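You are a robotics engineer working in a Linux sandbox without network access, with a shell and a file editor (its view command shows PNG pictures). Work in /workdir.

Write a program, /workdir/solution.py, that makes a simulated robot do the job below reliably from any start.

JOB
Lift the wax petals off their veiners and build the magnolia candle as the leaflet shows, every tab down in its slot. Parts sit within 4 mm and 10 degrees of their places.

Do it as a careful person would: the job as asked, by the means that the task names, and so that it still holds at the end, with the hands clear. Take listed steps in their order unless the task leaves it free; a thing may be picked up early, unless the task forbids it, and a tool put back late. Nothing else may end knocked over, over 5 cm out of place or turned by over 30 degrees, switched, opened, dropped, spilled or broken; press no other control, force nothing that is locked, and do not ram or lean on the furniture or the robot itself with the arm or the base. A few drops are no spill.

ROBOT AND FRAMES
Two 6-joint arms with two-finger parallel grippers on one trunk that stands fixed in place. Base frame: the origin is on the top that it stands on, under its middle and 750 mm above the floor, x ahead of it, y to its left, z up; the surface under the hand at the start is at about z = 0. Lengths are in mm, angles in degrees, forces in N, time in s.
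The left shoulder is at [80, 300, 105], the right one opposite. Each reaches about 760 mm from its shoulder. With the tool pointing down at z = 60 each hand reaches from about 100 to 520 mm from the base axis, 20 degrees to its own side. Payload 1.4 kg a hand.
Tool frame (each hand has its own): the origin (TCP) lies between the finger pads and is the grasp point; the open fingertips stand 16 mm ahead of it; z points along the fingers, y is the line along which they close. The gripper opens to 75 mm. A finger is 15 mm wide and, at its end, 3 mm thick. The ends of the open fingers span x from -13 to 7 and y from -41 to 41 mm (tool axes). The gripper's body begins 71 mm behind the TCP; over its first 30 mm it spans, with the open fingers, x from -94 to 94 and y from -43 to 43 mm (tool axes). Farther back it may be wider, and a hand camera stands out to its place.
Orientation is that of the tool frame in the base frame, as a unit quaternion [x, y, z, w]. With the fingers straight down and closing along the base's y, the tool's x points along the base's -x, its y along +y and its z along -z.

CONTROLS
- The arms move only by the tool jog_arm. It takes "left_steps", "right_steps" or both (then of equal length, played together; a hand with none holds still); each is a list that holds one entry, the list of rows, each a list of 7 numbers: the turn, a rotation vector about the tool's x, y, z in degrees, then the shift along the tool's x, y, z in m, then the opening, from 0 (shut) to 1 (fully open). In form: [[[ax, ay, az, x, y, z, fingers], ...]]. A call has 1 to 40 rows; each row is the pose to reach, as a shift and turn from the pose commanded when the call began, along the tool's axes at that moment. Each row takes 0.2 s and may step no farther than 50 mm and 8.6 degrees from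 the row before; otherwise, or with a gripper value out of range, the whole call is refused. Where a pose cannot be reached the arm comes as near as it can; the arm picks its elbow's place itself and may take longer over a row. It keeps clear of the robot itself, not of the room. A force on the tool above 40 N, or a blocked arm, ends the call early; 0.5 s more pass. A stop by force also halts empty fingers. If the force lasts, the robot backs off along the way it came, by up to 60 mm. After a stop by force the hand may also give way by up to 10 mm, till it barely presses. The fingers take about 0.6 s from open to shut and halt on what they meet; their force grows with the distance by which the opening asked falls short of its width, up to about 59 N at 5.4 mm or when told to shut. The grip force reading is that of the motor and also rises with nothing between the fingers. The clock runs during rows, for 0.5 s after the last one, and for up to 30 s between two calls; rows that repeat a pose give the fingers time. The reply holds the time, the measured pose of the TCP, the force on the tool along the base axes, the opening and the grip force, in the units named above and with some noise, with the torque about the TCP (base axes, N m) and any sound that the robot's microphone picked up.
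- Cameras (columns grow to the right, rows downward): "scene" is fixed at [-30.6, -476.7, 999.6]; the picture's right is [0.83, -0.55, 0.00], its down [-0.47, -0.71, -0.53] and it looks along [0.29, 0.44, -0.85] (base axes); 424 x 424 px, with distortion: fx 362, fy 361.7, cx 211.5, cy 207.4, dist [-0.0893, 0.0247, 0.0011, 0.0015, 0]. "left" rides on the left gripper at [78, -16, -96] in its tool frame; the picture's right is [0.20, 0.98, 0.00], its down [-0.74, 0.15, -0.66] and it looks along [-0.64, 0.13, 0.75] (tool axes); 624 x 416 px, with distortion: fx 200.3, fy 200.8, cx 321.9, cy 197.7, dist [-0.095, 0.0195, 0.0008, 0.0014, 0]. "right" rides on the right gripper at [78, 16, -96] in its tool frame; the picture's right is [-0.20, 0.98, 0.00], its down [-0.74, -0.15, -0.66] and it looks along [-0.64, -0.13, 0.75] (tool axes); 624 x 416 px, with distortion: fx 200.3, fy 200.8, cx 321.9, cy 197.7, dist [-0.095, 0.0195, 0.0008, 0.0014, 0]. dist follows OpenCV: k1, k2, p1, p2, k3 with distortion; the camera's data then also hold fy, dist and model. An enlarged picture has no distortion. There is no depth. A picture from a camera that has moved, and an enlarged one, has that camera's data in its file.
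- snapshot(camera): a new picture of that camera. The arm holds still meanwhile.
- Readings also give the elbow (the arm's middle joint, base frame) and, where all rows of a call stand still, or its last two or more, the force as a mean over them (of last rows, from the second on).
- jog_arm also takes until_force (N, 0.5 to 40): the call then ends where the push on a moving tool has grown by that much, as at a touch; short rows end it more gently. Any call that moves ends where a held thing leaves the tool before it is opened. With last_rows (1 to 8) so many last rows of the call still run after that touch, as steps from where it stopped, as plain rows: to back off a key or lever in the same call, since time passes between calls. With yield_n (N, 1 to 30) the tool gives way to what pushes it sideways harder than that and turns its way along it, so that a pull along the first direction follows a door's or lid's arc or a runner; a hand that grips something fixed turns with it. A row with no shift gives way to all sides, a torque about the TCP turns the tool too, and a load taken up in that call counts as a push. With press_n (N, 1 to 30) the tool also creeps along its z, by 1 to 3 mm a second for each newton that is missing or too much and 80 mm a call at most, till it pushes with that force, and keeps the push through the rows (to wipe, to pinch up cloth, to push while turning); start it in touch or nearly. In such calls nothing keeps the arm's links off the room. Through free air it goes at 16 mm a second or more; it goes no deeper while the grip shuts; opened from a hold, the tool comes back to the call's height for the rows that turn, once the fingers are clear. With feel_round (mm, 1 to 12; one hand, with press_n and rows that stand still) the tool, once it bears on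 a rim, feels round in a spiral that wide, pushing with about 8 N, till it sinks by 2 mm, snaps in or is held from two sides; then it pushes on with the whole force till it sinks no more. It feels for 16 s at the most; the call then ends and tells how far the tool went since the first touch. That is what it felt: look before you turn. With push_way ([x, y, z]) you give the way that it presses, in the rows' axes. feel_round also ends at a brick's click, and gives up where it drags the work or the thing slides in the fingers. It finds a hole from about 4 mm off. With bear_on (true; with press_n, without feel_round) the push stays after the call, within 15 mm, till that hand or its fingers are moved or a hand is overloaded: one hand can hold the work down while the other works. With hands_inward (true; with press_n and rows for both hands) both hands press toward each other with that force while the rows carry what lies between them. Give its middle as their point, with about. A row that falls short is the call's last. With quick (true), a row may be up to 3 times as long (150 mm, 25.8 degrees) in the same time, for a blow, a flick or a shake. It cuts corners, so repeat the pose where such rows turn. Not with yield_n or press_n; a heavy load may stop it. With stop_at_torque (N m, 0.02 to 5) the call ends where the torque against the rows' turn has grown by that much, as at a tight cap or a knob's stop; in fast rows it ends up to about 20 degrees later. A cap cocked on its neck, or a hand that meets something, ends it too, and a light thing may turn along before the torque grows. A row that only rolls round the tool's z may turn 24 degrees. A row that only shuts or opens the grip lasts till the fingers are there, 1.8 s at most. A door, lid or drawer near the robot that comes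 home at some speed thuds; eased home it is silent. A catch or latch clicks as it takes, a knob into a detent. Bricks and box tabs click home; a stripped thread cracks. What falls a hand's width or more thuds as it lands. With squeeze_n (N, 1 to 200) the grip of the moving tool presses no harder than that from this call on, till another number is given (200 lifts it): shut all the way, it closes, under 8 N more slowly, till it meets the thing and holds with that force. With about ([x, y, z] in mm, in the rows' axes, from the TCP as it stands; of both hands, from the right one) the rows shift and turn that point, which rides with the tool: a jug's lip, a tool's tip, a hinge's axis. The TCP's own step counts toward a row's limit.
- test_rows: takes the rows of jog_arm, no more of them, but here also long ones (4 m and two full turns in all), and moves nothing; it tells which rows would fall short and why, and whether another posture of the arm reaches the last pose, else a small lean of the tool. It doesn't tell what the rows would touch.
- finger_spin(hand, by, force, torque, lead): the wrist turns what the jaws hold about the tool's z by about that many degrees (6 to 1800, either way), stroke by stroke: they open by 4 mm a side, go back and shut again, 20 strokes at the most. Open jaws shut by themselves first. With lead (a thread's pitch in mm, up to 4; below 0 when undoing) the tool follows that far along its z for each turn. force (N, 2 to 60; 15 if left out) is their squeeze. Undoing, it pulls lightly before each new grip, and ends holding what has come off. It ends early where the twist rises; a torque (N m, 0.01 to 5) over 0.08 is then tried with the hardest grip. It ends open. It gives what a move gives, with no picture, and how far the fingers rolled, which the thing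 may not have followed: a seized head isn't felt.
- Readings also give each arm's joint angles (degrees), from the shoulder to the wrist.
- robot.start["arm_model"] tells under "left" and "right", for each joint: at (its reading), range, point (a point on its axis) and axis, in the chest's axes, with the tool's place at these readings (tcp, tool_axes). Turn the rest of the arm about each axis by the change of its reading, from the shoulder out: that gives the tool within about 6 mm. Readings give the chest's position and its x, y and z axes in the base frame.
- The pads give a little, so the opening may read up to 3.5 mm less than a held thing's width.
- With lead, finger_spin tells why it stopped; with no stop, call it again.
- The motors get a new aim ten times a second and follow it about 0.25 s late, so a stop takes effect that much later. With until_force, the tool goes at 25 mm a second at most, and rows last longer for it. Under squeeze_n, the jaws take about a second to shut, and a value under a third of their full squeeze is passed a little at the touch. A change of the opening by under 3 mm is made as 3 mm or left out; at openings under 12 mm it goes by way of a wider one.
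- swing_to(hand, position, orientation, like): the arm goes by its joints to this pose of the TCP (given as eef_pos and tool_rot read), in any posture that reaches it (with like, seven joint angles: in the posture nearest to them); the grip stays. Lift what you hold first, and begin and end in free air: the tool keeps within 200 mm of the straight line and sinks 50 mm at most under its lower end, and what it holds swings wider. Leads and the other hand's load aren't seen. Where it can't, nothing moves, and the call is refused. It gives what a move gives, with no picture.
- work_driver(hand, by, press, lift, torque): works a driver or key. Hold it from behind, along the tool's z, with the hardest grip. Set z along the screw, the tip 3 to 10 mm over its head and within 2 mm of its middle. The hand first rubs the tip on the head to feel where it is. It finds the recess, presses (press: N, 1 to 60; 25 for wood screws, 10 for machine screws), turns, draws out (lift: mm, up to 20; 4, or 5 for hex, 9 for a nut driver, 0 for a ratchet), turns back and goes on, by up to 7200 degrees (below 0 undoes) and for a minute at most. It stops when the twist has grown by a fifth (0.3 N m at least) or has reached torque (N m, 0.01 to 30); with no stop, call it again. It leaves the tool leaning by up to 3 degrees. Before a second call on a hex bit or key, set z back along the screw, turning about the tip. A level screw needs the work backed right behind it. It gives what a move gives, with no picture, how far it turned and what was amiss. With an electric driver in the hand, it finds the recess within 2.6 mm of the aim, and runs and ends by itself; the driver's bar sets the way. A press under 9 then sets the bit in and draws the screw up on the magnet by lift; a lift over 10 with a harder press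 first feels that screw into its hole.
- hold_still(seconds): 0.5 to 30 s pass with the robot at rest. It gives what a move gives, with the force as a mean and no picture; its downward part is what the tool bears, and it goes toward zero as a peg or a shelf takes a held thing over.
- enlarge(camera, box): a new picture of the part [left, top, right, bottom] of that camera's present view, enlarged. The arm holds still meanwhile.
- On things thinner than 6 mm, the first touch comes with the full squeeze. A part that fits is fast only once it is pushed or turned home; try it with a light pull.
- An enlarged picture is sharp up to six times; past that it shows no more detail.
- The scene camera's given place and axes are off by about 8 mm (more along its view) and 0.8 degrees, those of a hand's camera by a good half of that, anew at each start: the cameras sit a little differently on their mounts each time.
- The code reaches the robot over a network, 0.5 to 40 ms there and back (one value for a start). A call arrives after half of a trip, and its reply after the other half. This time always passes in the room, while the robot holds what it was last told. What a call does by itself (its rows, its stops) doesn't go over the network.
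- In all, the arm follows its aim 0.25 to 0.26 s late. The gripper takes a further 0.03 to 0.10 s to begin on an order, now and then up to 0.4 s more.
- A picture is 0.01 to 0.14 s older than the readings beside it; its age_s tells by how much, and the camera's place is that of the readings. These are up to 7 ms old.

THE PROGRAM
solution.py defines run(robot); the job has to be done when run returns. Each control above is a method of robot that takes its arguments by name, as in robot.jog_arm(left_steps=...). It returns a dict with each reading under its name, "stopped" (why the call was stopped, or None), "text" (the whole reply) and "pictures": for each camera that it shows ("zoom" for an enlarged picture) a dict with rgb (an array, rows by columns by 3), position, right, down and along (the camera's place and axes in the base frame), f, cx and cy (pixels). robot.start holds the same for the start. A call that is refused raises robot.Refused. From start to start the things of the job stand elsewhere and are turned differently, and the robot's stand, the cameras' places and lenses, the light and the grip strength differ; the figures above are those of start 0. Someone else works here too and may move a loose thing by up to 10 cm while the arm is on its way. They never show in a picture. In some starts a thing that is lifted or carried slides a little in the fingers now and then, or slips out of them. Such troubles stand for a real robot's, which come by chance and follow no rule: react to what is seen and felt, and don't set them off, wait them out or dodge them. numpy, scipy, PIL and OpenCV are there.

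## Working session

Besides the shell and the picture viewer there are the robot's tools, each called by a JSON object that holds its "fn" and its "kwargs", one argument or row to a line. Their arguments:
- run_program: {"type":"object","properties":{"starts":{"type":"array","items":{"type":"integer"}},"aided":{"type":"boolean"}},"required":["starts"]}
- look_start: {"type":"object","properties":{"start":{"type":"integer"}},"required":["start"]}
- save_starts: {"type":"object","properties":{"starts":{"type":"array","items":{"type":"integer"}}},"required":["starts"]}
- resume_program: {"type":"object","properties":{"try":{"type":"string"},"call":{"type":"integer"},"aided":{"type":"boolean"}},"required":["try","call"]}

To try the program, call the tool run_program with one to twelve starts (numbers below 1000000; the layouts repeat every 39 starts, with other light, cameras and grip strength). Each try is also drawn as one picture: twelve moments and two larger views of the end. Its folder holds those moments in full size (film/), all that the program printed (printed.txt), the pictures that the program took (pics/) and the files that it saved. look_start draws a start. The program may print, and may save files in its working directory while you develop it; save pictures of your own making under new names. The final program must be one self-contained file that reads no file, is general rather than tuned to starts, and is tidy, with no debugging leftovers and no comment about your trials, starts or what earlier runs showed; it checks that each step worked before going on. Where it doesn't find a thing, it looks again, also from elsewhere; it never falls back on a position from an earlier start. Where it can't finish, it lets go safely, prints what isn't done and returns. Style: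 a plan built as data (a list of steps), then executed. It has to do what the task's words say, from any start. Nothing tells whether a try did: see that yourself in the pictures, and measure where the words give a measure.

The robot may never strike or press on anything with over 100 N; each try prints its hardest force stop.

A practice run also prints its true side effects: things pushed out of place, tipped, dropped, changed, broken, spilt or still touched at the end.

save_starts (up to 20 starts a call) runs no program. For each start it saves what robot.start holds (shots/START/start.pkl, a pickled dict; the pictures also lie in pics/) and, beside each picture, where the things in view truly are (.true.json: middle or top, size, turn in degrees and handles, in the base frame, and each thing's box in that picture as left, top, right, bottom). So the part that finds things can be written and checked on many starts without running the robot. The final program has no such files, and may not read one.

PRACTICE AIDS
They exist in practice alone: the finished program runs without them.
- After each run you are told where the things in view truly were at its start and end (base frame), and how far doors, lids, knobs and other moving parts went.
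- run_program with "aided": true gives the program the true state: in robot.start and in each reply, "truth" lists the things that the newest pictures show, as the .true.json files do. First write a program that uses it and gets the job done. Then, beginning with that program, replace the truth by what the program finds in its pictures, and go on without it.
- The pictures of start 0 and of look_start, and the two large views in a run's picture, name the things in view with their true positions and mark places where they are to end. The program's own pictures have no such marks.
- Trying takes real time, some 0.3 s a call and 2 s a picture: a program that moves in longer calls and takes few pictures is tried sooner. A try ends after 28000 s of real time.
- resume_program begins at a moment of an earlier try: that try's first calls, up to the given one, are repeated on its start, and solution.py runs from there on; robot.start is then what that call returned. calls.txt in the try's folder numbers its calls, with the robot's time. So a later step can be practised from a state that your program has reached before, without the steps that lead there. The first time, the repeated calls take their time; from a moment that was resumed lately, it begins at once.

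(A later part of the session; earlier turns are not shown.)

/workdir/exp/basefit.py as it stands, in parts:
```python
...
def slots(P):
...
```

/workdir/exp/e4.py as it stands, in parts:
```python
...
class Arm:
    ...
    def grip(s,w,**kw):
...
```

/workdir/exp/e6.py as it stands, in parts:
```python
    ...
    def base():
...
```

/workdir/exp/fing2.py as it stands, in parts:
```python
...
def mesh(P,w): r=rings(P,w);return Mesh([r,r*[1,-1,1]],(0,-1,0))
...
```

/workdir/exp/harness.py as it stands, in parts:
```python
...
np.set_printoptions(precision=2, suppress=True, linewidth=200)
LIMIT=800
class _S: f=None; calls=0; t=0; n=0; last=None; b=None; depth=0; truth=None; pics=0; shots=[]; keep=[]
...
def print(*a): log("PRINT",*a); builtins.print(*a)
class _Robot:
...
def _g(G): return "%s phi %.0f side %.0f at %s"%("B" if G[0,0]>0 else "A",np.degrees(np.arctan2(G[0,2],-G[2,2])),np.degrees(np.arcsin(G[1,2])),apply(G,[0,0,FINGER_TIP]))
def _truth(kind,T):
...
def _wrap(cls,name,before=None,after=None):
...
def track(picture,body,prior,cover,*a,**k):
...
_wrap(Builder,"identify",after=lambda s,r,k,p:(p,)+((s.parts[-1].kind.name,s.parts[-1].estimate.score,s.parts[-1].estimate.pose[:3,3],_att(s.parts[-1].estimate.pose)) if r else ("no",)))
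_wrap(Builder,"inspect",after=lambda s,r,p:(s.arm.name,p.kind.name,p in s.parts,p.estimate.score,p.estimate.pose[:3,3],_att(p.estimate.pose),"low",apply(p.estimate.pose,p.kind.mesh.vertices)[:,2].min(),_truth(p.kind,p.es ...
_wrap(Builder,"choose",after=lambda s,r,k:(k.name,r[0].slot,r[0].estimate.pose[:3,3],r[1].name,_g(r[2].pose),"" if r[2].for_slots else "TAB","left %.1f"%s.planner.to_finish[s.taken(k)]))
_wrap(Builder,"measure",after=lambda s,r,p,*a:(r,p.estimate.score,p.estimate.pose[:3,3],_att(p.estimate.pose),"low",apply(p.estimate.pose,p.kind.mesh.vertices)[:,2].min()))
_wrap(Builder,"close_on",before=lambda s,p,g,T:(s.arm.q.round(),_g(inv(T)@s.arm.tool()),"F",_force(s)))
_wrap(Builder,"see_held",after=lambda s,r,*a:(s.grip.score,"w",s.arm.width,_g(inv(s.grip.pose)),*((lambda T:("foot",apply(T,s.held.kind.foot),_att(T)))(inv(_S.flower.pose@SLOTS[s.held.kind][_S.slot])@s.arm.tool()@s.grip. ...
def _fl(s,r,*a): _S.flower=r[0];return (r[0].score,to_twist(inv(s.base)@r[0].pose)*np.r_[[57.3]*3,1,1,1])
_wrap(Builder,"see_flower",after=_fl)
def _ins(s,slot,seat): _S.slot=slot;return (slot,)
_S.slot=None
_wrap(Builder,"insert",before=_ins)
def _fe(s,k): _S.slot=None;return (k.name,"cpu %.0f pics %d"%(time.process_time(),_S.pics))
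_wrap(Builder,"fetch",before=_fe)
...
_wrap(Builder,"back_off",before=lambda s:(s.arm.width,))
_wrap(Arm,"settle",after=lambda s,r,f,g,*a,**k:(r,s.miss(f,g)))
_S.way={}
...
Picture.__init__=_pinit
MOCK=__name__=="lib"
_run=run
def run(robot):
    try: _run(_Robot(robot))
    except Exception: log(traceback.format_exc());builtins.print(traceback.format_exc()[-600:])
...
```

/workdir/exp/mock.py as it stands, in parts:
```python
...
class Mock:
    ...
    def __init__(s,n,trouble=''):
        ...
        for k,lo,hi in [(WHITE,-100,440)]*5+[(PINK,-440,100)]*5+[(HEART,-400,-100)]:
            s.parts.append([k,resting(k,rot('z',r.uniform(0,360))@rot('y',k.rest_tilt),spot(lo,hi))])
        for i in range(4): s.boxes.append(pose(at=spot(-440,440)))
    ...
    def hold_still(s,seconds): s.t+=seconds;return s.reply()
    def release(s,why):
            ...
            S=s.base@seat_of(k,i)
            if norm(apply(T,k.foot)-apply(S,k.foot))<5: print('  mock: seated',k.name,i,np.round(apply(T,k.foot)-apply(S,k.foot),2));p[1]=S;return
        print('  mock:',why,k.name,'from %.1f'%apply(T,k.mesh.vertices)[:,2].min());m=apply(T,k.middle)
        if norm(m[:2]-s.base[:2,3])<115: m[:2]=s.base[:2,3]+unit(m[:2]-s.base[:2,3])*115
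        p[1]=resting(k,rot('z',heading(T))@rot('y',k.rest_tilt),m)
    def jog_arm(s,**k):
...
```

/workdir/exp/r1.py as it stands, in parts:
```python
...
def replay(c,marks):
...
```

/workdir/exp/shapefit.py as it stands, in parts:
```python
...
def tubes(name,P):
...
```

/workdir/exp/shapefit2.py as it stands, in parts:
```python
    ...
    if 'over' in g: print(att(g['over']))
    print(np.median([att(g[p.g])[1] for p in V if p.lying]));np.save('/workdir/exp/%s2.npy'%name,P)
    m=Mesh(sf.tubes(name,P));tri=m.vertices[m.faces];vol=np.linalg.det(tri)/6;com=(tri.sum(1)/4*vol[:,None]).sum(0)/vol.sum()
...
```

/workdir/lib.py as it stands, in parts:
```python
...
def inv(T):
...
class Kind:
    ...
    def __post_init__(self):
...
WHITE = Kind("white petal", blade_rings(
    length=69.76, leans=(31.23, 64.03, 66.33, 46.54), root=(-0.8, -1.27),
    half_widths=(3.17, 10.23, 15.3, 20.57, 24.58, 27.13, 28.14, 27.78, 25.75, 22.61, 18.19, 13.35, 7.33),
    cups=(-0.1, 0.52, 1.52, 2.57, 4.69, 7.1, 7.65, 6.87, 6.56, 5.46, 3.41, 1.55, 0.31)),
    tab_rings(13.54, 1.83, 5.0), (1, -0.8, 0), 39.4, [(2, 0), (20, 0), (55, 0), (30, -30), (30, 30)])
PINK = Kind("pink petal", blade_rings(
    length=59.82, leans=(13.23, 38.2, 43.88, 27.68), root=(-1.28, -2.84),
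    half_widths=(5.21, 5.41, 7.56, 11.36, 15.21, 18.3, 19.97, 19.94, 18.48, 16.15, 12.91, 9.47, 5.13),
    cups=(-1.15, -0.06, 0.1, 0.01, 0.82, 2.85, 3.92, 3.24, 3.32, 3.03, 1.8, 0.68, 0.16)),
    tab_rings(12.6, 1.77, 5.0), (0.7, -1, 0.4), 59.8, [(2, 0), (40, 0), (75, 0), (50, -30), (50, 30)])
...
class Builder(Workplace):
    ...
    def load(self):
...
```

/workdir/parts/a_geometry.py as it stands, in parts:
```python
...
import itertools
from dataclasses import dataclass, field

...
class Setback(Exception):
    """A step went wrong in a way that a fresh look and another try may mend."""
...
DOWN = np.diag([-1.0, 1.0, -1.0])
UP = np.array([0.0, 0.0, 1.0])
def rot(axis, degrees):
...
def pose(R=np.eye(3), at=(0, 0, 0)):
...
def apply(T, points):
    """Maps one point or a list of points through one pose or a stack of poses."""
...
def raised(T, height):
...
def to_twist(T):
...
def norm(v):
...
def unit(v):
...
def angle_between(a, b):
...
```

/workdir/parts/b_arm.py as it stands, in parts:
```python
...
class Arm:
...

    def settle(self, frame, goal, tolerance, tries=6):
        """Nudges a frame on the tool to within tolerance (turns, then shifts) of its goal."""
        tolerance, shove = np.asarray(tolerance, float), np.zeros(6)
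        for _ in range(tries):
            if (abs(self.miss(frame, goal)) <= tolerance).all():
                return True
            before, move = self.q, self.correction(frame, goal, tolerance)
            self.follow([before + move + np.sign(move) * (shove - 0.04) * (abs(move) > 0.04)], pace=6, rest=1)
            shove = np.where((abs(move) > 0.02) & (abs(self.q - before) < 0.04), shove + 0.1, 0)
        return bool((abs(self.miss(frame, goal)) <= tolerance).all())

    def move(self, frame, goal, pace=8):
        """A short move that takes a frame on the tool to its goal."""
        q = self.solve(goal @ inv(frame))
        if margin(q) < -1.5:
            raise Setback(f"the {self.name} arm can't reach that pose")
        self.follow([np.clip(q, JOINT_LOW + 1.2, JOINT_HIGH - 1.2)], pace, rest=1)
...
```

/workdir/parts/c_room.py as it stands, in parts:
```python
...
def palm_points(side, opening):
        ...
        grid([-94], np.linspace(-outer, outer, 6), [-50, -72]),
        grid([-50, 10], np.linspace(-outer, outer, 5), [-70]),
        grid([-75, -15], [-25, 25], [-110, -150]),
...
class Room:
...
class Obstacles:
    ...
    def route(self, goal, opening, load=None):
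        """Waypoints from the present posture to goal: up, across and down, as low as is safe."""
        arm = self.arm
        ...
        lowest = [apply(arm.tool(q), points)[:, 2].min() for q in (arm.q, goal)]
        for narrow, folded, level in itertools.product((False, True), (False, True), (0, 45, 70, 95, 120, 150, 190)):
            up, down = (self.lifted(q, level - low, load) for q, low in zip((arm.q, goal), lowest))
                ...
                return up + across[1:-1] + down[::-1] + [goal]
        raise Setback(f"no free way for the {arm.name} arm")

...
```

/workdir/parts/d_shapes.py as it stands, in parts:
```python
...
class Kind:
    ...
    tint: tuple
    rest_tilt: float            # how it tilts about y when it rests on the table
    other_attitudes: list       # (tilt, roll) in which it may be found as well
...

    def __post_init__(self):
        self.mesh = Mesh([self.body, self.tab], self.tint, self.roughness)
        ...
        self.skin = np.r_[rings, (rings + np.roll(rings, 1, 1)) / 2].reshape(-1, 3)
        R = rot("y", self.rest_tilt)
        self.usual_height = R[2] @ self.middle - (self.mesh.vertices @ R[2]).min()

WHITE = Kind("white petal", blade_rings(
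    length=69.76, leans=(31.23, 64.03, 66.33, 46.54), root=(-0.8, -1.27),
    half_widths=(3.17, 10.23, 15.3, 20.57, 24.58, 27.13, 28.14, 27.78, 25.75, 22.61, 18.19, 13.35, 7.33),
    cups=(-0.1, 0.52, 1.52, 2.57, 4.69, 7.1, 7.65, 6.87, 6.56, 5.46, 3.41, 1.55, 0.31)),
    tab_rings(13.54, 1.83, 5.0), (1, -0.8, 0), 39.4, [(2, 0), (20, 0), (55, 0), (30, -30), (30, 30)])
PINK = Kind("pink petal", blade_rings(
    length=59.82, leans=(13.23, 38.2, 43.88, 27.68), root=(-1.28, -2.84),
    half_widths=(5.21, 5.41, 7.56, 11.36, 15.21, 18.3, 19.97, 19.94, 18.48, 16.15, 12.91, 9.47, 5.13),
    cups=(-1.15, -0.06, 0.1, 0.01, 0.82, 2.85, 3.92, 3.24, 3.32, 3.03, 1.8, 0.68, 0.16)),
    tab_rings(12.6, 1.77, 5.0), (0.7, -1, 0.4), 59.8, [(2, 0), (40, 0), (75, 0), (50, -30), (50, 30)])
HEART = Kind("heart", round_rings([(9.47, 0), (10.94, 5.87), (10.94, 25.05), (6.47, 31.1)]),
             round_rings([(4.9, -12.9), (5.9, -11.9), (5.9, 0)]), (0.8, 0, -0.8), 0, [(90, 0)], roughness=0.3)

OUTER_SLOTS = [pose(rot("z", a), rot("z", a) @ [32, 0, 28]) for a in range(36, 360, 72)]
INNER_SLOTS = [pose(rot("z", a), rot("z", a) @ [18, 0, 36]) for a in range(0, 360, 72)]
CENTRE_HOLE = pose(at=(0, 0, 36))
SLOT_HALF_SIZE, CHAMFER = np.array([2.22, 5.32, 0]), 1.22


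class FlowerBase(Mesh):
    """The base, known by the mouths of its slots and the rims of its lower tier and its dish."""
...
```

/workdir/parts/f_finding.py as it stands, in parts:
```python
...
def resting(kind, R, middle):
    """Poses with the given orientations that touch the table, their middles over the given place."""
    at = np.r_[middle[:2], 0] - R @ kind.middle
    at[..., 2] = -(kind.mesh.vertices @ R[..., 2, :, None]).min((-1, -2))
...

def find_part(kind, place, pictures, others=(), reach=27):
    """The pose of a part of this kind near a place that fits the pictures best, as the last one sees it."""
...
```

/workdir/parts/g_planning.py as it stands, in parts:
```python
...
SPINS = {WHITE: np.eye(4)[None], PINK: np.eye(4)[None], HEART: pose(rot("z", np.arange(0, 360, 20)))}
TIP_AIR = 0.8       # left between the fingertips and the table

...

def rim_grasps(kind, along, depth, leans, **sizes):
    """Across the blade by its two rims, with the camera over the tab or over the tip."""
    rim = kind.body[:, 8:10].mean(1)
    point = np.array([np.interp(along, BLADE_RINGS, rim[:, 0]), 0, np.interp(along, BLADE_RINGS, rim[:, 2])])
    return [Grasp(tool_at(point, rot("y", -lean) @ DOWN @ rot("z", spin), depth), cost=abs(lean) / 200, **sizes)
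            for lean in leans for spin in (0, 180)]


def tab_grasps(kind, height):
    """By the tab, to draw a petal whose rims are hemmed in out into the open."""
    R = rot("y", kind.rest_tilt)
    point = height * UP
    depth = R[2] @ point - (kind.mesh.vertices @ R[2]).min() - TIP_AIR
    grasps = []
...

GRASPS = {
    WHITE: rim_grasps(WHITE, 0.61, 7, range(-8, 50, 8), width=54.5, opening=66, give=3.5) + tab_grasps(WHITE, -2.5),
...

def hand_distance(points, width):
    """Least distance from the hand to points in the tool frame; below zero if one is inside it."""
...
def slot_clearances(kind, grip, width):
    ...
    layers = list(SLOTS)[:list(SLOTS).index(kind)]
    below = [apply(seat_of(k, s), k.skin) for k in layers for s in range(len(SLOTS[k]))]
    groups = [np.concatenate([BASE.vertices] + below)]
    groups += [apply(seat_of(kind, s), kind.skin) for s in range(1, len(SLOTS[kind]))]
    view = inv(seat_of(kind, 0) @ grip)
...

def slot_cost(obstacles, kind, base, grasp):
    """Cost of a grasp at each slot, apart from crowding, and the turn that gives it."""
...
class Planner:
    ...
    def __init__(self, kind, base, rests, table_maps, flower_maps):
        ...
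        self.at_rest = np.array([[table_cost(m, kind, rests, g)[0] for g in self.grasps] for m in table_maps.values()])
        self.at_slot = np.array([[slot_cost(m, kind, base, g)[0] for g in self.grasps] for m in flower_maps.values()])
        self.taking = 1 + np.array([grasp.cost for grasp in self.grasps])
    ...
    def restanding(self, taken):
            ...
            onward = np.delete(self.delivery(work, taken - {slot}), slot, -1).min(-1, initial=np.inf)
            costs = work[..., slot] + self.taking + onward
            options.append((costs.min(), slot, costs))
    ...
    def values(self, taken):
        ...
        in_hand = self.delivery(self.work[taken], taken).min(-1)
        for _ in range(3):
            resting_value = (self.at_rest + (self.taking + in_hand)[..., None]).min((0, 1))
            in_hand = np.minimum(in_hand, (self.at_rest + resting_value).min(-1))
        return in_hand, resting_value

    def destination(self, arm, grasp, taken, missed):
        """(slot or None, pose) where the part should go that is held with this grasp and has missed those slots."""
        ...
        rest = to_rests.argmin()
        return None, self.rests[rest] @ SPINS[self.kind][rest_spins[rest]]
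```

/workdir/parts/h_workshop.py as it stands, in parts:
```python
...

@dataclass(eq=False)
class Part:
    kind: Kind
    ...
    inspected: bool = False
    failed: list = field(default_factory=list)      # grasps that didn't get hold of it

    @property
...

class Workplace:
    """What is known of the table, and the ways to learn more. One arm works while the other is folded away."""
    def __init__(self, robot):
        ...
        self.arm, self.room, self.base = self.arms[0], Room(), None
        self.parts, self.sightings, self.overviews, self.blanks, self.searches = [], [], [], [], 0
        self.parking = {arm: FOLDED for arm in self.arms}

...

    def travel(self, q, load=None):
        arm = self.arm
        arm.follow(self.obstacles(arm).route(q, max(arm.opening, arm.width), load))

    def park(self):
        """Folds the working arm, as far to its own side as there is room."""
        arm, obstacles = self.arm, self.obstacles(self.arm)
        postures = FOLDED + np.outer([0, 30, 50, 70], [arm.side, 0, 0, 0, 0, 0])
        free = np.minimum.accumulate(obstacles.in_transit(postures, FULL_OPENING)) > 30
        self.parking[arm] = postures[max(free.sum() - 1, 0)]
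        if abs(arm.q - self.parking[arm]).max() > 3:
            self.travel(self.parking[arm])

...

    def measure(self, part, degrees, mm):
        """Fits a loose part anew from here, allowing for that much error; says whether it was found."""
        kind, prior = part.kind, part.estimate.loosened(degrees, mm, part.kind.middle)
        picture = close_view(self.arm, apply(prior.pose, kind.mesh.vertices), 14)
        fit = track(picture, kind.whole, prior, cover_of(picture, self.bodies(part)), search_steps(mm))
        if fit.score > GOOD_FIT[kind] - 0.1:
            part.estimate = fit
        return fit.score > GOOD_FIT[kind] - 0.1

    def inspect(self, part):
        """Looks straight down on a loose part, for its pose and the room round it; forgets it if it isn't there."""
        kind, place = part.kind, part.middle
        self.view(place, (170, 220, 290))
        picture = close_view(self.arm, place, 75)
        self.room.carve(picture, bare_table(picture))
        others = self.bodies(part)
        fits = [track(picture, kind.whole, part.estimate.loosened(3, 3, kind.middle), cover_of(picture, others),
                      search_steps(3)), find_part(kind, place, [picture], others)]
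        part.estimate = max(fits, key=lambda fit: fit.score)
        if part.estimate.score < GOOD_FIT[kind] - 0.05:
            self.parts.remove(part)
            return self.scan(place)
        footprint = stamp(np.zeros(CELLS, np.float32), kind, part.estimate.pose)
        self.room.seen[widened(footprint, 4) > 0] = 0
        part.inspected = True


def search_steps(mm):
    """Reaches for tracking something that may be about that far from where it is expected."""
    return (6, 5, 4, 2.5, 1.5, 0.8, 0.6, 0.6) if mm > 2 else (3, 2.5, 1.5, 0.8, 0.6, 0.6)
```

```bash
cd /workdir && cat > exp/r2.py <<'E'
from r1 import *
import shapefit as sf
for variant in (0,1):
    if variant:
        for k,n in((PINK,'pink'),(WHITE,'white')):
            P=np.load('/workdir/exp/%s2.npy'%n);L=-k.foot[2];P[6]+=P[7]-L;P[7]=L;k.body,k.tab=sf.tubes(n,P);k.__post_init__();print(np.round(P,2).tolist())
    for k in(WHITE,PINK):
        R=[];L=[]
        for c in I:
            if c['kind'] is k and c['outcome'] in('ok','down'):
                R.append(replay(c,True)[-1]);G=inv(c['grip'].pose);L.append('B' if G[0,0]>0 else 'A')
        R=np.array(R);L=np.array(L)
        for s in 'AB': print(variant,k.name,s,(L==s).sum(),np.median(R[L==s],0),R[L==s].std(0))
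E
python3 exp/r2.py
```

```text
0 white petal A 9 [ -0.29   0.08 -11.92   0.66   0.79] [0.35 0.43 0.29 0.04 0.13]
0 white petal B 12 [  0.08   0.01 -11.43   0.65   0.87] [0.3  0.34 0.29 0.03 0.06]
0 pink petal A 8 [  0.43   0.07 -12.21   0.54   0.75] [0.46 0.16 0.45 0.05 0.06]
0 pink petal B 7 [ -0.38   0.2  -12.18   0.61   0.79] [0.8  0.19 0.46 0.05 0.11]
[59.77, 10.99, 39.61, 43.67, 25.72, -1.25, -2.76, 12.6, 1.76, 5.03, 5.21, 5.46, 7.63, 11.45, 15.31, 18.38, 20.01, 19.94, 18.47, 16.17, 12.94, 9.46, 5.11, -1.01, -0.18, -0.04, -0.0, 0.96, 3.15, 4.24, 3.58, 3.66, 3.28, 1.99, 0.79, 0.15]
[69.4, 40.97, 62.56, 65.09, 46.09, -0.94, -1.12, 13.54, 1.82, 5.01, 3.54, 10.41, 15.43, 20.67, 24.61, 27.12, 28.15, 27.79, 25.74, 22.57, 18.13, 13.27, 7.29, -0.27, 1.14, 2.52, 3.6, 5.55, 7.68, 8.02, 7.04, 6.63, 5.44, 3.4, 1.56, 0.3]
1 white petal A 9 [ -0.25  -0.02 -11.8    0.68   0.78] [0.34 0.45 0.25 0.05 0.14]
1 white petal B 12 [  0.11   0.01 -11.59   0.64   0.9 ] [0.22 0.37 0.31 0.04 0.06]
1 pink petal A 8 [  0.64   0.07 -12.05   0.55   0.81] [0.43 0.14 0.41 0.04 0.08]
1 pink petal B 7 [ -0.41   0.29 -12.27   0.63   0.74] [0.79 0.45 0.57 0.04 0.1 ]
```

```bash
cd /workdir && cp -r parts /tmp/parts_015 && python3 - <<'E'
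import re
def sub(f,a,b,n=1):
    s=open('parts/'+f).read(); assert s.count(a)>=1,(f,a); open('parts/'+f,'w').write(s.replace(a,b,n))
def between(f,a,b,new):
    s=open('parts/'+f).read(); i=s.index(a); j=s.index(b,i) if b else len(s); open('parts/'+f,'w').write(s[:i]+new+s[j:])
# ---- arm
between('b_arm.py','    def settle(','    def move(','''    def settle(self, frame, goal, tolerance, tries=6):
        """Nudges a frame on the tool to within tolerance (turns, then shifts) of its goal."""
        tolerance, shove = np.asarray(tolerance, float), np.zeros(6)
        for _ in range(tries):
            if (abs(self.miss(frame, goal)) <= tolerance).all():
                return
            before, move = self.q, self.correction(frame, goal, tolerance)
            self.follow([before + move + np.sign(move) * (shove - 0.04) * (abs(move) > 0.04)], pace=6, rest=1)
            shove = np.where((abs(move) > 0.02) & (abs(self.q - before) < 0.04), shove + 0.1, 0)
            self.expect(frame, goal, 6)

    def expect(self, frame, goal, mm):
        if norm(self.miss(frame, goal)[3:]) > mm:
            raise Setback(f"something is in the {self.name} hand's way")

''')
# ---- room
sub('c_room.py','''        grid([-50, 10], np.linspace(-outer, outer, 5), [-70]),''','''        grid([-50, 10], np.linspace(-1, 1, 5) * max(outer, 43), [-70]),''')
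sub('c_room.py','''as low as is safe."""''','''as low as is safe; None if there are none."""''')
sub('c_room.py','(0, 45, 70, 95, 120, 150, 190)','(48, 70, 95, 120, 150, 190)')
sub('c_room.py','''        raise Setback(f"no free way for the {arm.name} arm")''','''        return None''')
# ---- shapes
between('d_shapes.py','    rest_tilt: float ','    def __post_init__','''    rest_tilts: tuple           # how it tilts about y on the table, as a rule and when it is overturned
    other_attitudes: list       # (tilt, roll) in which it may be found where something props it
    seated_lean: float          # how far it leans outward in its slot
    roughness: float = 0.12     # how far its real outline strays from this model

''')
sub('d_shapes.py','R = rot("y", self.rest_tilt)','R = rot("y", self.rest_tilts[0])')
between('d_shapes.py','WHITE = Kind','OUTER_SLOTS = ','''WHITE = Kind(
    "white petal",
    blade_rings(length=69.4, leans=(40.97, 62.56, 65.09, 46.09), root=(-0.94, -1.12),
                half_widths=(3.54, 10.41, 15.43, 20.67, 24.61, 27.12, 28.15, 27.79, 25.74, 22.57, 18.13, 13.27, 7.29),
                cups=(-0.27, 1.14, 2.52, 3.6, 5.55, 7.68, 8.02, 7.04, 6.63, 5.44, 3.4, 1.56, 0.3)),
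    tab_rings(13.54, 1.82, 5.0), tint=(1, -0.8, 0), rest_tilts=(39.4, -152), seated_lean=4.2,
    other_attitudes=[(2, 0), (20, 0), (55, 0), (30, -30), (30, 30), (-130, 0), (-170, 0), (-150, -30), (-150, 30)])
PINK = Kind(
    "pink petal",
    blade_rings(length=59.77, leans=(10.99, 39.61, 43.67, 25.72), root=(-1.25, -2.76),
                half_widths=(5.21, 5.46, 7.63, 11.45, 15.31, 18.38, 20.01, 19.94, 18.47, 16.17, 12.94, 9.46, 5.11),
                cups=(-1.01, -0.18, -0.04, 0, 0.96, 3.15, 4.24, 3.58, 3.66, 3.28, 1.99, 0.79, 0.15)),
    tab_rings(12.6, 1.76, 5.0), tint=(0.7, -1, 0.4), rest_tilts=(59.8, -131), seated_lean=4.2,
    other_attitudes=[(2, 0), (40, 0), (75, 0), (50, -30), (50, 30), (-110, 0), (-150, 0), (-130, -30), (-130, 30)])
HEART = Kind(
    "heart", round_rings([(9.47, 0), (10.94, 5.87), (10.94, 25.05), (6.47, 31.1)]),
    round_rings([(4.9, -12.9), (5.9, -11.9), (5.9, 0)]), tint=(0.8, 0, -0.8), rest_tilts=(0, 90), seated_lean=0,
    other_attitudes=[(30, 0), (60, 0), (115, 0)], roughness=0.3)

''')
# ---- finding
sub('f_finding.py','at = np.r_[middle[:2], 0] - R @ kind.middle','at = middle - R @ kind.middle')
between('f_finding.py','def find_part(',None,'''def rough_poses(kind, attitudes, place, picture, reach):
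    """Poses near a place in these attitudes, one for every turn, and how well each suits the picture's colours."""
    eye = picture.camera[:3, 3]
    R = np.concatenate([rot("z", np.arange(0, 360, 15 if tilt or kind is not HEART else 360)) @ rot("x", roll)
                        @ rot("y", tilt) for tilt, roll in attitudes])
    poses, probes = resting(kind, R, place), []
    poses[:, :2, 3] += np.outer((apply(poses, kind.middle)[:, 2] - place[2]) / (eye[2] - place[2]), eye[:2] - place[:2])
    for T in poses:
        points, ways, _ = kind.mesh.outline(apply(inv(T), eye))
        uv, normals, depth = outline_in_picture(picture, inv(picture.camera) @ T, points[::3], ways[::3])
        normals *= 2.2 * picture.focal[0] / depth[:, None]
        probes.append((np.r_[uv - normals, uv + normals], np.repeat([1, -0.8], len(uv)) / (len(uv) + 20)))
    return match(picture, likeness(picture, kind), poses, probes, reach, 3)


def find_part(kind, place, pictures, others=(), reach=27):
    """The pose of a part of this kind near a place that fits the pictures best, as the last one sees it."""
    covers, colour = [cover_of(picture, others) for picture in pictures], likeness(pictures[-1], kind)
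    usual, overturned = ([(tilt, 0)] for tilt in kind.rest_tilts)
    best = Estimate(np.eye(4), np.eye(6))
    # Attitudes, how far off they may be in degrees and mm, how many to try, and the fit that makes them needless.
    for attitudes, degrees, mm, tries, enough in ((usual, 1.5, 2.5, 3, 1), (overturned, 4, 3, 3, 1),
                                                  (kind.other_attitudes, 12, 6, 12, 0.8)):
        if best.score > enough:
            break
        poses, scores = rough_poses(kind, attitudes, place, pictures[0], reach)
        to_beat = best.score + 0.02 * (attitudes is not usual)
        for _ in range(tries):
            T = poses[scores.argmax()]
            start = guess(T, [degrees, degrees, 12], [8, 8, mm], kind.middle)
            fit = refit(kind, start, pictures, covers, (5, 4, 3, 2, 1.2, 0.7, 0.7))
            fit.score *= np.clip(pictures[-1].lookup(colour, apply(fit.pose, kind.inner)).mean() / 0.5, 0, 1)
            best = fit if fit.score > max(best.score, to_beat) else best
            scores[np.trace(poses[:, :3, :3] @ T[:3, :3].T, axis1=1, axis2=2) > 2.75] = -9
            if best.score > 0.8 or scores.max() < 0:
                break
    return best
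''')
# ---- planning
sub('g_planning.py','''TIP_AIR = 0.8 ''','''PROPS = {WHITE: (0, 42, 50, 58), PINK: (0, 34, 42, 50, 58), HEART: (0,)}     # raised this far, it still falls back
TIP_AIR = 0.8 ''')
sub('g_planning.py','''@dataclass(eq=False)
class Grasp''','''def standing(kind, slot):
    """The same once it is let go and leans on the slot's outer wall."""
    lean = kind.seated_lean
    return SLOTS[kind][slot] @ pose(rot("y", lean), [-0.09 * lean, 0, -SLOT_DEPTH]) @ pose(at=-kind.foot)


@dataclass(eq=False)
class Grasp''')
between('g_planning.py','def rim_grasps(','def tab_grasps','''def rim_grasps(kind, along, depth, leans, **sizes):
    """Across the blade by its two rims, with the camera over the tab or over the tip; best if it sees the face."""
    rim = kind.body[:, 8:10].mean(1)
    point = np.array([np.interp(along, BLADE_RINGS, rim[:, 0]), 0, np.interp(along, BLADE_RINGS, rim[:, 2])])
    face, grasps = unit(np.cross(rim[-1] - rim[0], [0, 1, 0])), []
    for lean, spin in itertools.product(leans, (0, 180)):
        T = tool_at(point, rot("y", -lean) @ DOWN @ rot("z", spin), depth)
        edge_on = max(angle_between(apply(T, [78, 0, -96]) - kind.middle, face) - 66, 0)
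        grasps.append(Grasp(T, cost=abs(lean) / 200 + edge_on / 14, **sizes))
    return grasps


''')
sub('g_planning.py','R = rot("y", kind.rest_tilt)','R = rot("y", kind.rest_tilts[0])')
between('g_planning.py','GRASPS = {','def hand_distance','''def overturned_grasps(kind):
    """By the tab that sticks up from an overturned petal: by its edges to shift it, by its faces to turn it over."""
    R = rot("y", -kind.rest_tilts[1])
    edges = [Grasp(tool_at(-3.5 * UP, R @ rot("y", lean) @ DOWN @ rot("z", spin), 0), 10, 22, 4, 0.3, False)
             for lean in (0, 20) for spin in (0, 180)]
    return edges + [Grasp(tool_at(-3.5 * UP, rot("z", spin), 0), 3.6, 14, 2, 0.3, False) for spin in (-90, 90)]


GRASPS = {
    WHITE: rim_grasps(WHITE, 0.61, 7, range(-8, 50, 8), width=54.5, opening=66, give=3.5)
    + tab_grasps(WHITE, -2.5) + overturned_grasps(WHITE),
    PINK: rim_grasps(PINK, 0.75, 4, range(-8, 66, 6), width=38, opening=48, give=1.5)
    + tab_grasps(PINK, 0) + overturned_grasps(PINK),
    HEART: [Grasp(tool_at(17 * UP, rot("y", lean) @ DOWN, 9 - abs(lean) / 15), 21, 38, 4, abs(lean) / 40)
            for lean in range(-60, 61, 15)]}


''')
sub('g_planning.py','apply(seat_of(k, s), k.skin)','apply(standing(k, s), k.skin)')
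sub('g_planning.py','apply(seat_of(kind, s), kind.skin)','apply(standing(kind, s), kind.skin)')
sub('g_planning.py','''def slot_cost(''','''def release_cost(obstacles, kind, rests, grasp):
    """Cost of leaving a held part on each resting place, and the pose in which to let it go."""
    poses = np.array([resting(kind, rests[:, :3, :3] @ rot("y", prop), apply(rests, kind.middle)) for prop in PROPS[kind]])
    costs, spins = map(np.array, zip(*(table_cost(obstacles, kind, T, grasp) for T in poses)))
    costs += np.array(PROPS[kind])[:, None] / 25
    best = costs.argmin(0), np.arange(len(rests))
    return costs[best], poses[best] @ SPINS[kind][spins[best]]


def slot_cost(''')
sub('g_planning.py','''        self.at_slot = np.array(''','''        self.to_rest = np.array([[release_cost(m, kind, rests, g)[0] for g in self.grasps] for m in table_maps.values()])
        self.at_slot = np.array(''')
sub('g_planning.py','''        for _ in range(3):
            resting_value''','''        for _ in range(4):
            resting_value''')
sub('g_planning.py','(self.at_rest + resting_value).min(-1))','(self.to_rest + resting_value).min(-1))')
sub('g_planning.py','costs = work[..., slot] + self.taking + onward','costs = work[..., slot] + self.taking + onward + 1')
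between('g_planning.py','    def destination(',None,'''    def destinations(self, arm, grasp, taken, missed):
        """(slot or None, pose) where a part held with this grasp could go, the best first."""
        kind = self.kind
        to_slots, spins = slot_cost(self.flower_maps[arm], kind, self.base, grasp)
        clearances = slot_clearances(kind, grasp.pose, grasp.width + 5) - 99 * (not grasp.for_slots)
        to_slots = self.delivery(to_slots + [crowding(clearances, s, taken) for s in self.slots], taken)
        to_rests, releases = release_cost(self.table_maps[arm], kind, self.rests, grasp)
        poses = np.r_[[self.base @ seat_of(kind, s) @ SPINS[kind][spins[s]] for s in self.slots], releases]
        costs = np.r_[to_slots, to_rests + np.minimum(self.values(taken)[1], 400)]
        costs += sum(norm(apply(poses, kind.middle) - place) < 12 for place in missed) ** 2
        return [(int(k) if k in self.slots else None, poses[k]) for k in np.argsort(costs)[:25] if costs[k] < np.inf]
''')
# ---- workshop
sub('h_workshop.py','''    failed: list = field(default_factory=list)      # grasps that didn't get hold of it
''','')
sub('a_geometry.py','from dataclasses import dataclass, field','from dataclasses import dataclass')
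between('h_workshop.py','    def travel(','    def park(','''    def travel(self, q, load=None):
        arm = self.arm
        route = self.obstacles(arm).route(q, max(arm.opening, arm.width), load) if margin(q) > 0 else None
        if route is None:
            raise Setback(f"there is no free way for the {arm.name} arm")
        arm.follow(route)

    def reachable(self, arm, tool, opening, load=None):
        q = arm.solve(tool)
        return margin(q) > 0 and self.obstacles(arm).route(q, opening, load) is not None

''')
between('h_workshop.py','    def measure(','def search_steps','''    def measure(self, part, degrees, mm):
        """Fits a loose part anew from here, allowing for that much error. Something may hide half of it."""
        kind, prior = part.kind, part.estimate.loosened(degrees, mm, part.kind.middle)
        picture = close_view(self.arm, apply(prior.pose, kind.mesh.vertices), 14)
        fit = track(picture, kind.whole, prior, cover_of(picture, self.bodies(part)), search_steps(mm))
        as_expected = norm(apply(fit.pose, kind.middle) - part.middle) < 2 + mm
        if fit.score < GOOD_FIT[kind] - (0.25 if as_expected else 0.1):
            raise Setback(f"the {kind.name} isn't where it was")
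        part.estimate = fit

    def inspect(self, part, twice):
        """Looks down on a loose part, for its pose and the room round it; forgets it if it isn't there."""
        kind, place, others, pictures = part.kind, part.middle, self.bodies(part), []
        for aside in ((0, 0), rot("z", 137 * self.inspections)[:2, 0] * 110):
            self.view(place, (170, 220, 290), aside)
            pictures.insert(0, close_view(self.arm, place, 75))
            self.room.carve(pictures[0], bare_table(pictures[0]))
            covers = [cover_of(picture, others) for picture in pictures]
            fits = [refit(kind, part.estimate.loosened(3, 3, kind.middle), pictures, covers, search_steps(3)),
                    find_part(kind, place, pictures, others)]
            part.estimate = max(fits, key=lambda fit: fit.score)
            if part.estimate.score < 0.3 or part.estimate.score > GOOD_FIT[kind] + 0.1 and not twice:
                break
        self.inspections += 1
        if part.estimate.score < GOOD_FIT[kind] - 0.08:
            self.parts.remove(part)
            return self.scan(place)
        self.room.seen = np.minimum(self.room.seen, room_under(kind, part.estimate.pose))
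        part.inspected = True


''')
sub('h_workshop.py','''class Workplace:''','''def room_under(kind, T):
    """How high anything under a part can reach: nothing is there if it lies flat on the table."""
    points, heights = apply(T, np.r_[kind.skin, kind.tab.reshape(-1, 3), kind.tab.mean(1)]), np.full(CELLS, TALL, np.float32)
    flat = points[:, 2].min() < 6 and min(angle_between(T[2, :3], R[2]) for R in rot("y", kind.rest_tilts)) < 5
    np.minimum.at(heights, cells(points), 0 if flat or kind is HEART else np.maximum(points[:, 2] - 4, 0))
    return -widened(-heights, 4)


class Workplace:''')
sub('h_workshop.py','''        self.parts, self.sightings, self.overviews, self.blanks, self.searches = [], [], [], [], 0
''','''        self.parts, self.sightings, self.overviews, self.blanks = [], [], [], []
        self.searches = self.inspections = 0
''')
E
cat > parts/i_building.py <<'E'


# ---------------------------------------------------------------- handling the parts

SQUEEZE = 12.0
HOVER = 28.0
TOOL = np.eye(4)


def seating_error(kind, slot, T):
    """How far a part at T on the base stands above its seat, and lies off it in mm and in degrees."""
    error = inv(standing(kind, slot)) @ T
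    turn = angle_between(error[:3, 2], UP) if kind is HEART else np.degrees(norm(to_twist(error)[:3]))
    foot, middle = (apply(error, point) - point for point in (kind.foot, kind.middle))
    return foot[2], norm(middle), turn


def sits_well(part):
    height, shift, turn = seating_error(part.kind, part.slot, part.estimate.pose)
    return part.estimate.score > 0.3 and height < 2 and shift < 3.5 and turn < 7


def grasping_pose(kind, T, grasp, spin, height=0.0):
    """The tool that far over its grasp on a part at T, its fingertips clear of the table."""
    floor = min(apply(T, kind.mesh.vertices)[:, 2].min(), 3)
    return raised(T @ spin @ grasp.pose, height + above_table(T @ spin @ grasp.pose, grasp, floor))


class Builder(Workplace):
    """Takes parts, carries them and seats them."""

    def __init__(self, robot):
        super().__init__(robot)
        self.held = self.grasp = self.grip = None       # the part in hand, the grasp meant, and the part's pose in it
        self.flower = self.target = self.planner = None     # the base as the hand sees it, and the seat aimed at
        self.failures, self.missed = [], []     # (place, arm, grasp) that came to nothing, and places not reached

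    def taken(self, kind):
        return frozenset(part.slot for part in self.seated(kind))

    def load(self):
        return apply(self.grip.pose, self.held.kind.mesh.vertices[::3])

    def resting_places(self, kind):
        """Poses in which a part could be set down, on open table within reach."""
        heights = self.obstacles(self.arm).heights
        heights[disc(self.base[:3, 3], 90)] = TALL
        room = cv2.distanceTransform(np.uint8(heights == 0), cv2.DIST_L2, 5) * CELL
        spots, appeal = [], np.minimum(room, 70) - norm(CELL_CENTRES - self.base[:2, 3]) / 10
        appeal[(room < 48) | (CELL_CENTRES[..., 0] < 130)] = -np.inf
        while len(spots) < 12 and appeal.max() > -np.inf:
            spots.append(np.r_[CELL_CENTRES.reshape(-1, 2)[appeal.argmax()], 0])
            appeal[disc(spots[-1], 70)] = -np.inf
        R = np.concatenate([rot("z", np.arange(0, 360, 30 if tilt else 360)) @ rot("y", tilt) for tilt in kind.rest_tilts])
        return np.concatenate([resting(kind, R, spot) for spot in spots])

    def replan(self, kind):
        self.planner = Planner(kind, self.base, self.resting_places(kind),
                               {arm: self.obstacles(arm) for arm in self.arms},
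                               {arm: self.obstacles(arm, self.seated()) for arm in self.arms})

    def doubt(self, part, arm, grasp):
        """Cost of taking a part in a way that is like one that has failed."""
        place = apply(self.placed(part), part.kind.middle)
        return sum(0.3 + (other_arm is arm) * (0.5 + 1.2 * (angle_between(grasp.pose[:3, 0], other.pose[:3, 0]) < 30))
                   for spot, other_arm, other in self.failures if norm(spot - place) < 25)

    def options(self, kind):
        """(cost, part, arm, grasp, turn about the part's axis) for each way to take the next part."""
        planner, taken, grasps = self.planner, self.taken(kind), GRASPS[kind]
        cost, slot, costs = planner.restanding(taken)
        for part in self.seated(kind):
            if not sits_well(part):
                cost, slot = -np.inf, part.slot
                costs = planner.work[taken - {slot}][..., slot] + planner.taking
        if cost < planner.adding(taken) - 0.01:
            part = next(part for part in self.seated(kind) if part.slot == slot)
            return [(costs[a, g], part, arm, grasp,
                     SPINS[kind][slot_cost(planner.flower_maps[arm], kind, self.base, grasp)[1][slot]])
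                    for a, arm in enumerate(self.arms) for g, grasp in enumerate(grasps)]
        onward, options = planner.taking + np.minimum(planner.values(taken)[0], 400), []
        for part, (a, arm) in itertools.product(self.loose(kind), enumerate(self.arms)):
            obstacles = self.obstacles(arm, [part])
            for g, grasp in enumerate(grasps):
                cost, spin = table_cost(obstacles, kind, part.estimate.pose[None], grasp)
                options.append((cost[0] + onward[a, g], part, arm, grasp, SPINS[kind][spin[0]]))
        return options

    def choose(self, kind):
        """The cheapest of the options to which there is a free way."""
        self.replan(kind)
        options = [option for option in self.options(kind) if option[0] < np.inf]
        options.sort(key=lambda option: option[0] + self.doubt(*option[1:4]) + 0.3 * (option[2] is not self.arm))
        for _, part, arm, grasp, spin in options[:25]:
            if self.reachable(arm, grasping_pose(kind, self.placed(part), grasp, spin, HOVER), grasp.opening):
                return part, arm, grasp, spin
        for part in self.loose(kind):
            part.inspected = False
        raise Setback(f"no {kind.name} can be taken")

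    def fetch(self, kind):
        for _ in range(3):
            if self.missing(kind):
                self.search(kind)
            for part in [part for part in self.loose(kind) if not part.inspected]:
                self.inspect(part, twice=self.doubt(part, None, None) > 0)
            if not self.missing(kind) and all(part.inspected for part in self.loose(kind)):
                break
        part, arm, grasp, spin = self.choose(kind)
        self.failures.append((apply(self.placed(part), kind.middle), arm, grasp))
        self.use(arm)
        if part.slot is None:
            self.pick_up(part, grasp, spin)
        else:
            self.draw_out(part, grasp, spin)
        self.failures.pop()

    def pick_up(self, part, grasp, spin):
        arm = self.arm
        tool = lambda height: grasping_pose(part.kind, part.estimate.pose, grasp, spin, height)
        arm.opening, part.inspected = grasp.opening, False
        self.travel(arm.solve(tool(HOVER)))
        for height, degrees, mm in ((9, 2, 3), (0, 0.4, 0.7)):
            self.measure(part, degrees, mm)
            arm.move(TOOL, tool(height))
            arm.expect(TOOL, tool(height), 8)
        arm.settle(TOOL, tool(0), [2, 2, 2, 1.2, 1.2, 0.7], tries=4)
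        arm.expect(TOOL, tool(0), 3.5)
        self.close_on(part, grasp, part.estimate.pose)

    def draw_out(self, part, grasp, spin):
        arm = self.arm
        arm.opening, self.flower = grasp.width + 7, guess(self.base, 1, 2.5, BASE_MIDDLE)
        self.travel(arm.solve(raised(self.placed(part) @ spin @ grasp.pose, HOVER)))
        for height in (12, 4, 0):
            self.see_flower(apply(self.flower.pose @ part.estimate.pose, part.kind.mesh.vertices))
            goal = raised(self.flower.pose @ part.estimate.pose @ spin @ grasp.pose, height)
            arm.move(TOOL, goal)
            arm.settle(TOOL, goal, [1.5, 1.5, 1.5, 0.7, 0.7, 1])
        self.close_on(part, grasp, self.flower.pose @ part.estimate.pose)

    def close_on(self, part, grasp, T):
        """Shuts the fingers on a part at T, lifts it and measures how it is held."""
        arm = self.arm
        self.grasp, self.grip = grasp, guess(inv(arm.tool()) @ T, 2, 1.5, part.kind.middle)
        arm.set_fingers(0, squeeze_n=SQUEEZE)
        if self.slipped() or not -5 < arm.width - grasp.width < 3:
            raise Setback(f"the fingers missed the {part.kind.name}")
        self.parts.remove(part)
        self.held, self.missed = part, []
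        arm.follow(self.obstacles(arm).lifted(arm.q, HOVER, self.load()), pace=7)
        self.see_held(close_view(arm, apply(arm.tool(), self.load()), 14), part.kind.mesh, 6, self.bodies())

    def slipped(self):
        return self.arm.width < 0.45 * self.grasp.width

    def see_held(self, picture, mesh, degrees, others):
        """Measures the held part, which should have moved between the pads by no more than about that much."""
        arm, kind = self.arm, self.held.kind
        if self.slipped():
            raise Setback(f"the {kind.name} has slipped from the fingers")
        cover, best = cover_of(picture, others), None
        for swing, slack in [(0, degrees)] + [(swing, 10) for swing in (0, -14, 14, -28, 28, -45, 45)]:
            prior = Estimate(pose(rot("y", swing), [0, 0, 10]) @ pose(at=[0, 0, -10]) @ self.grip.pose, self.grip.cov)
            prior = prior.loosened([slack / 2, slack, slack / 2], slack / 3, inv(prior.pose)[:3, 3])
            fit = track(picture, [(mesh, TOOL)], Estimate(arm.tool() @ prior.pose, prior.cov), cover, search_steps(slack))
            best = fit if best is None or fit.score > max(best.score + 0.12, 0.45) else best
            if best.score > 0.6:
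                break
        if best.score < 0.3:
            raise Setback(f"the {kind.name} can't be made out between the fingers")
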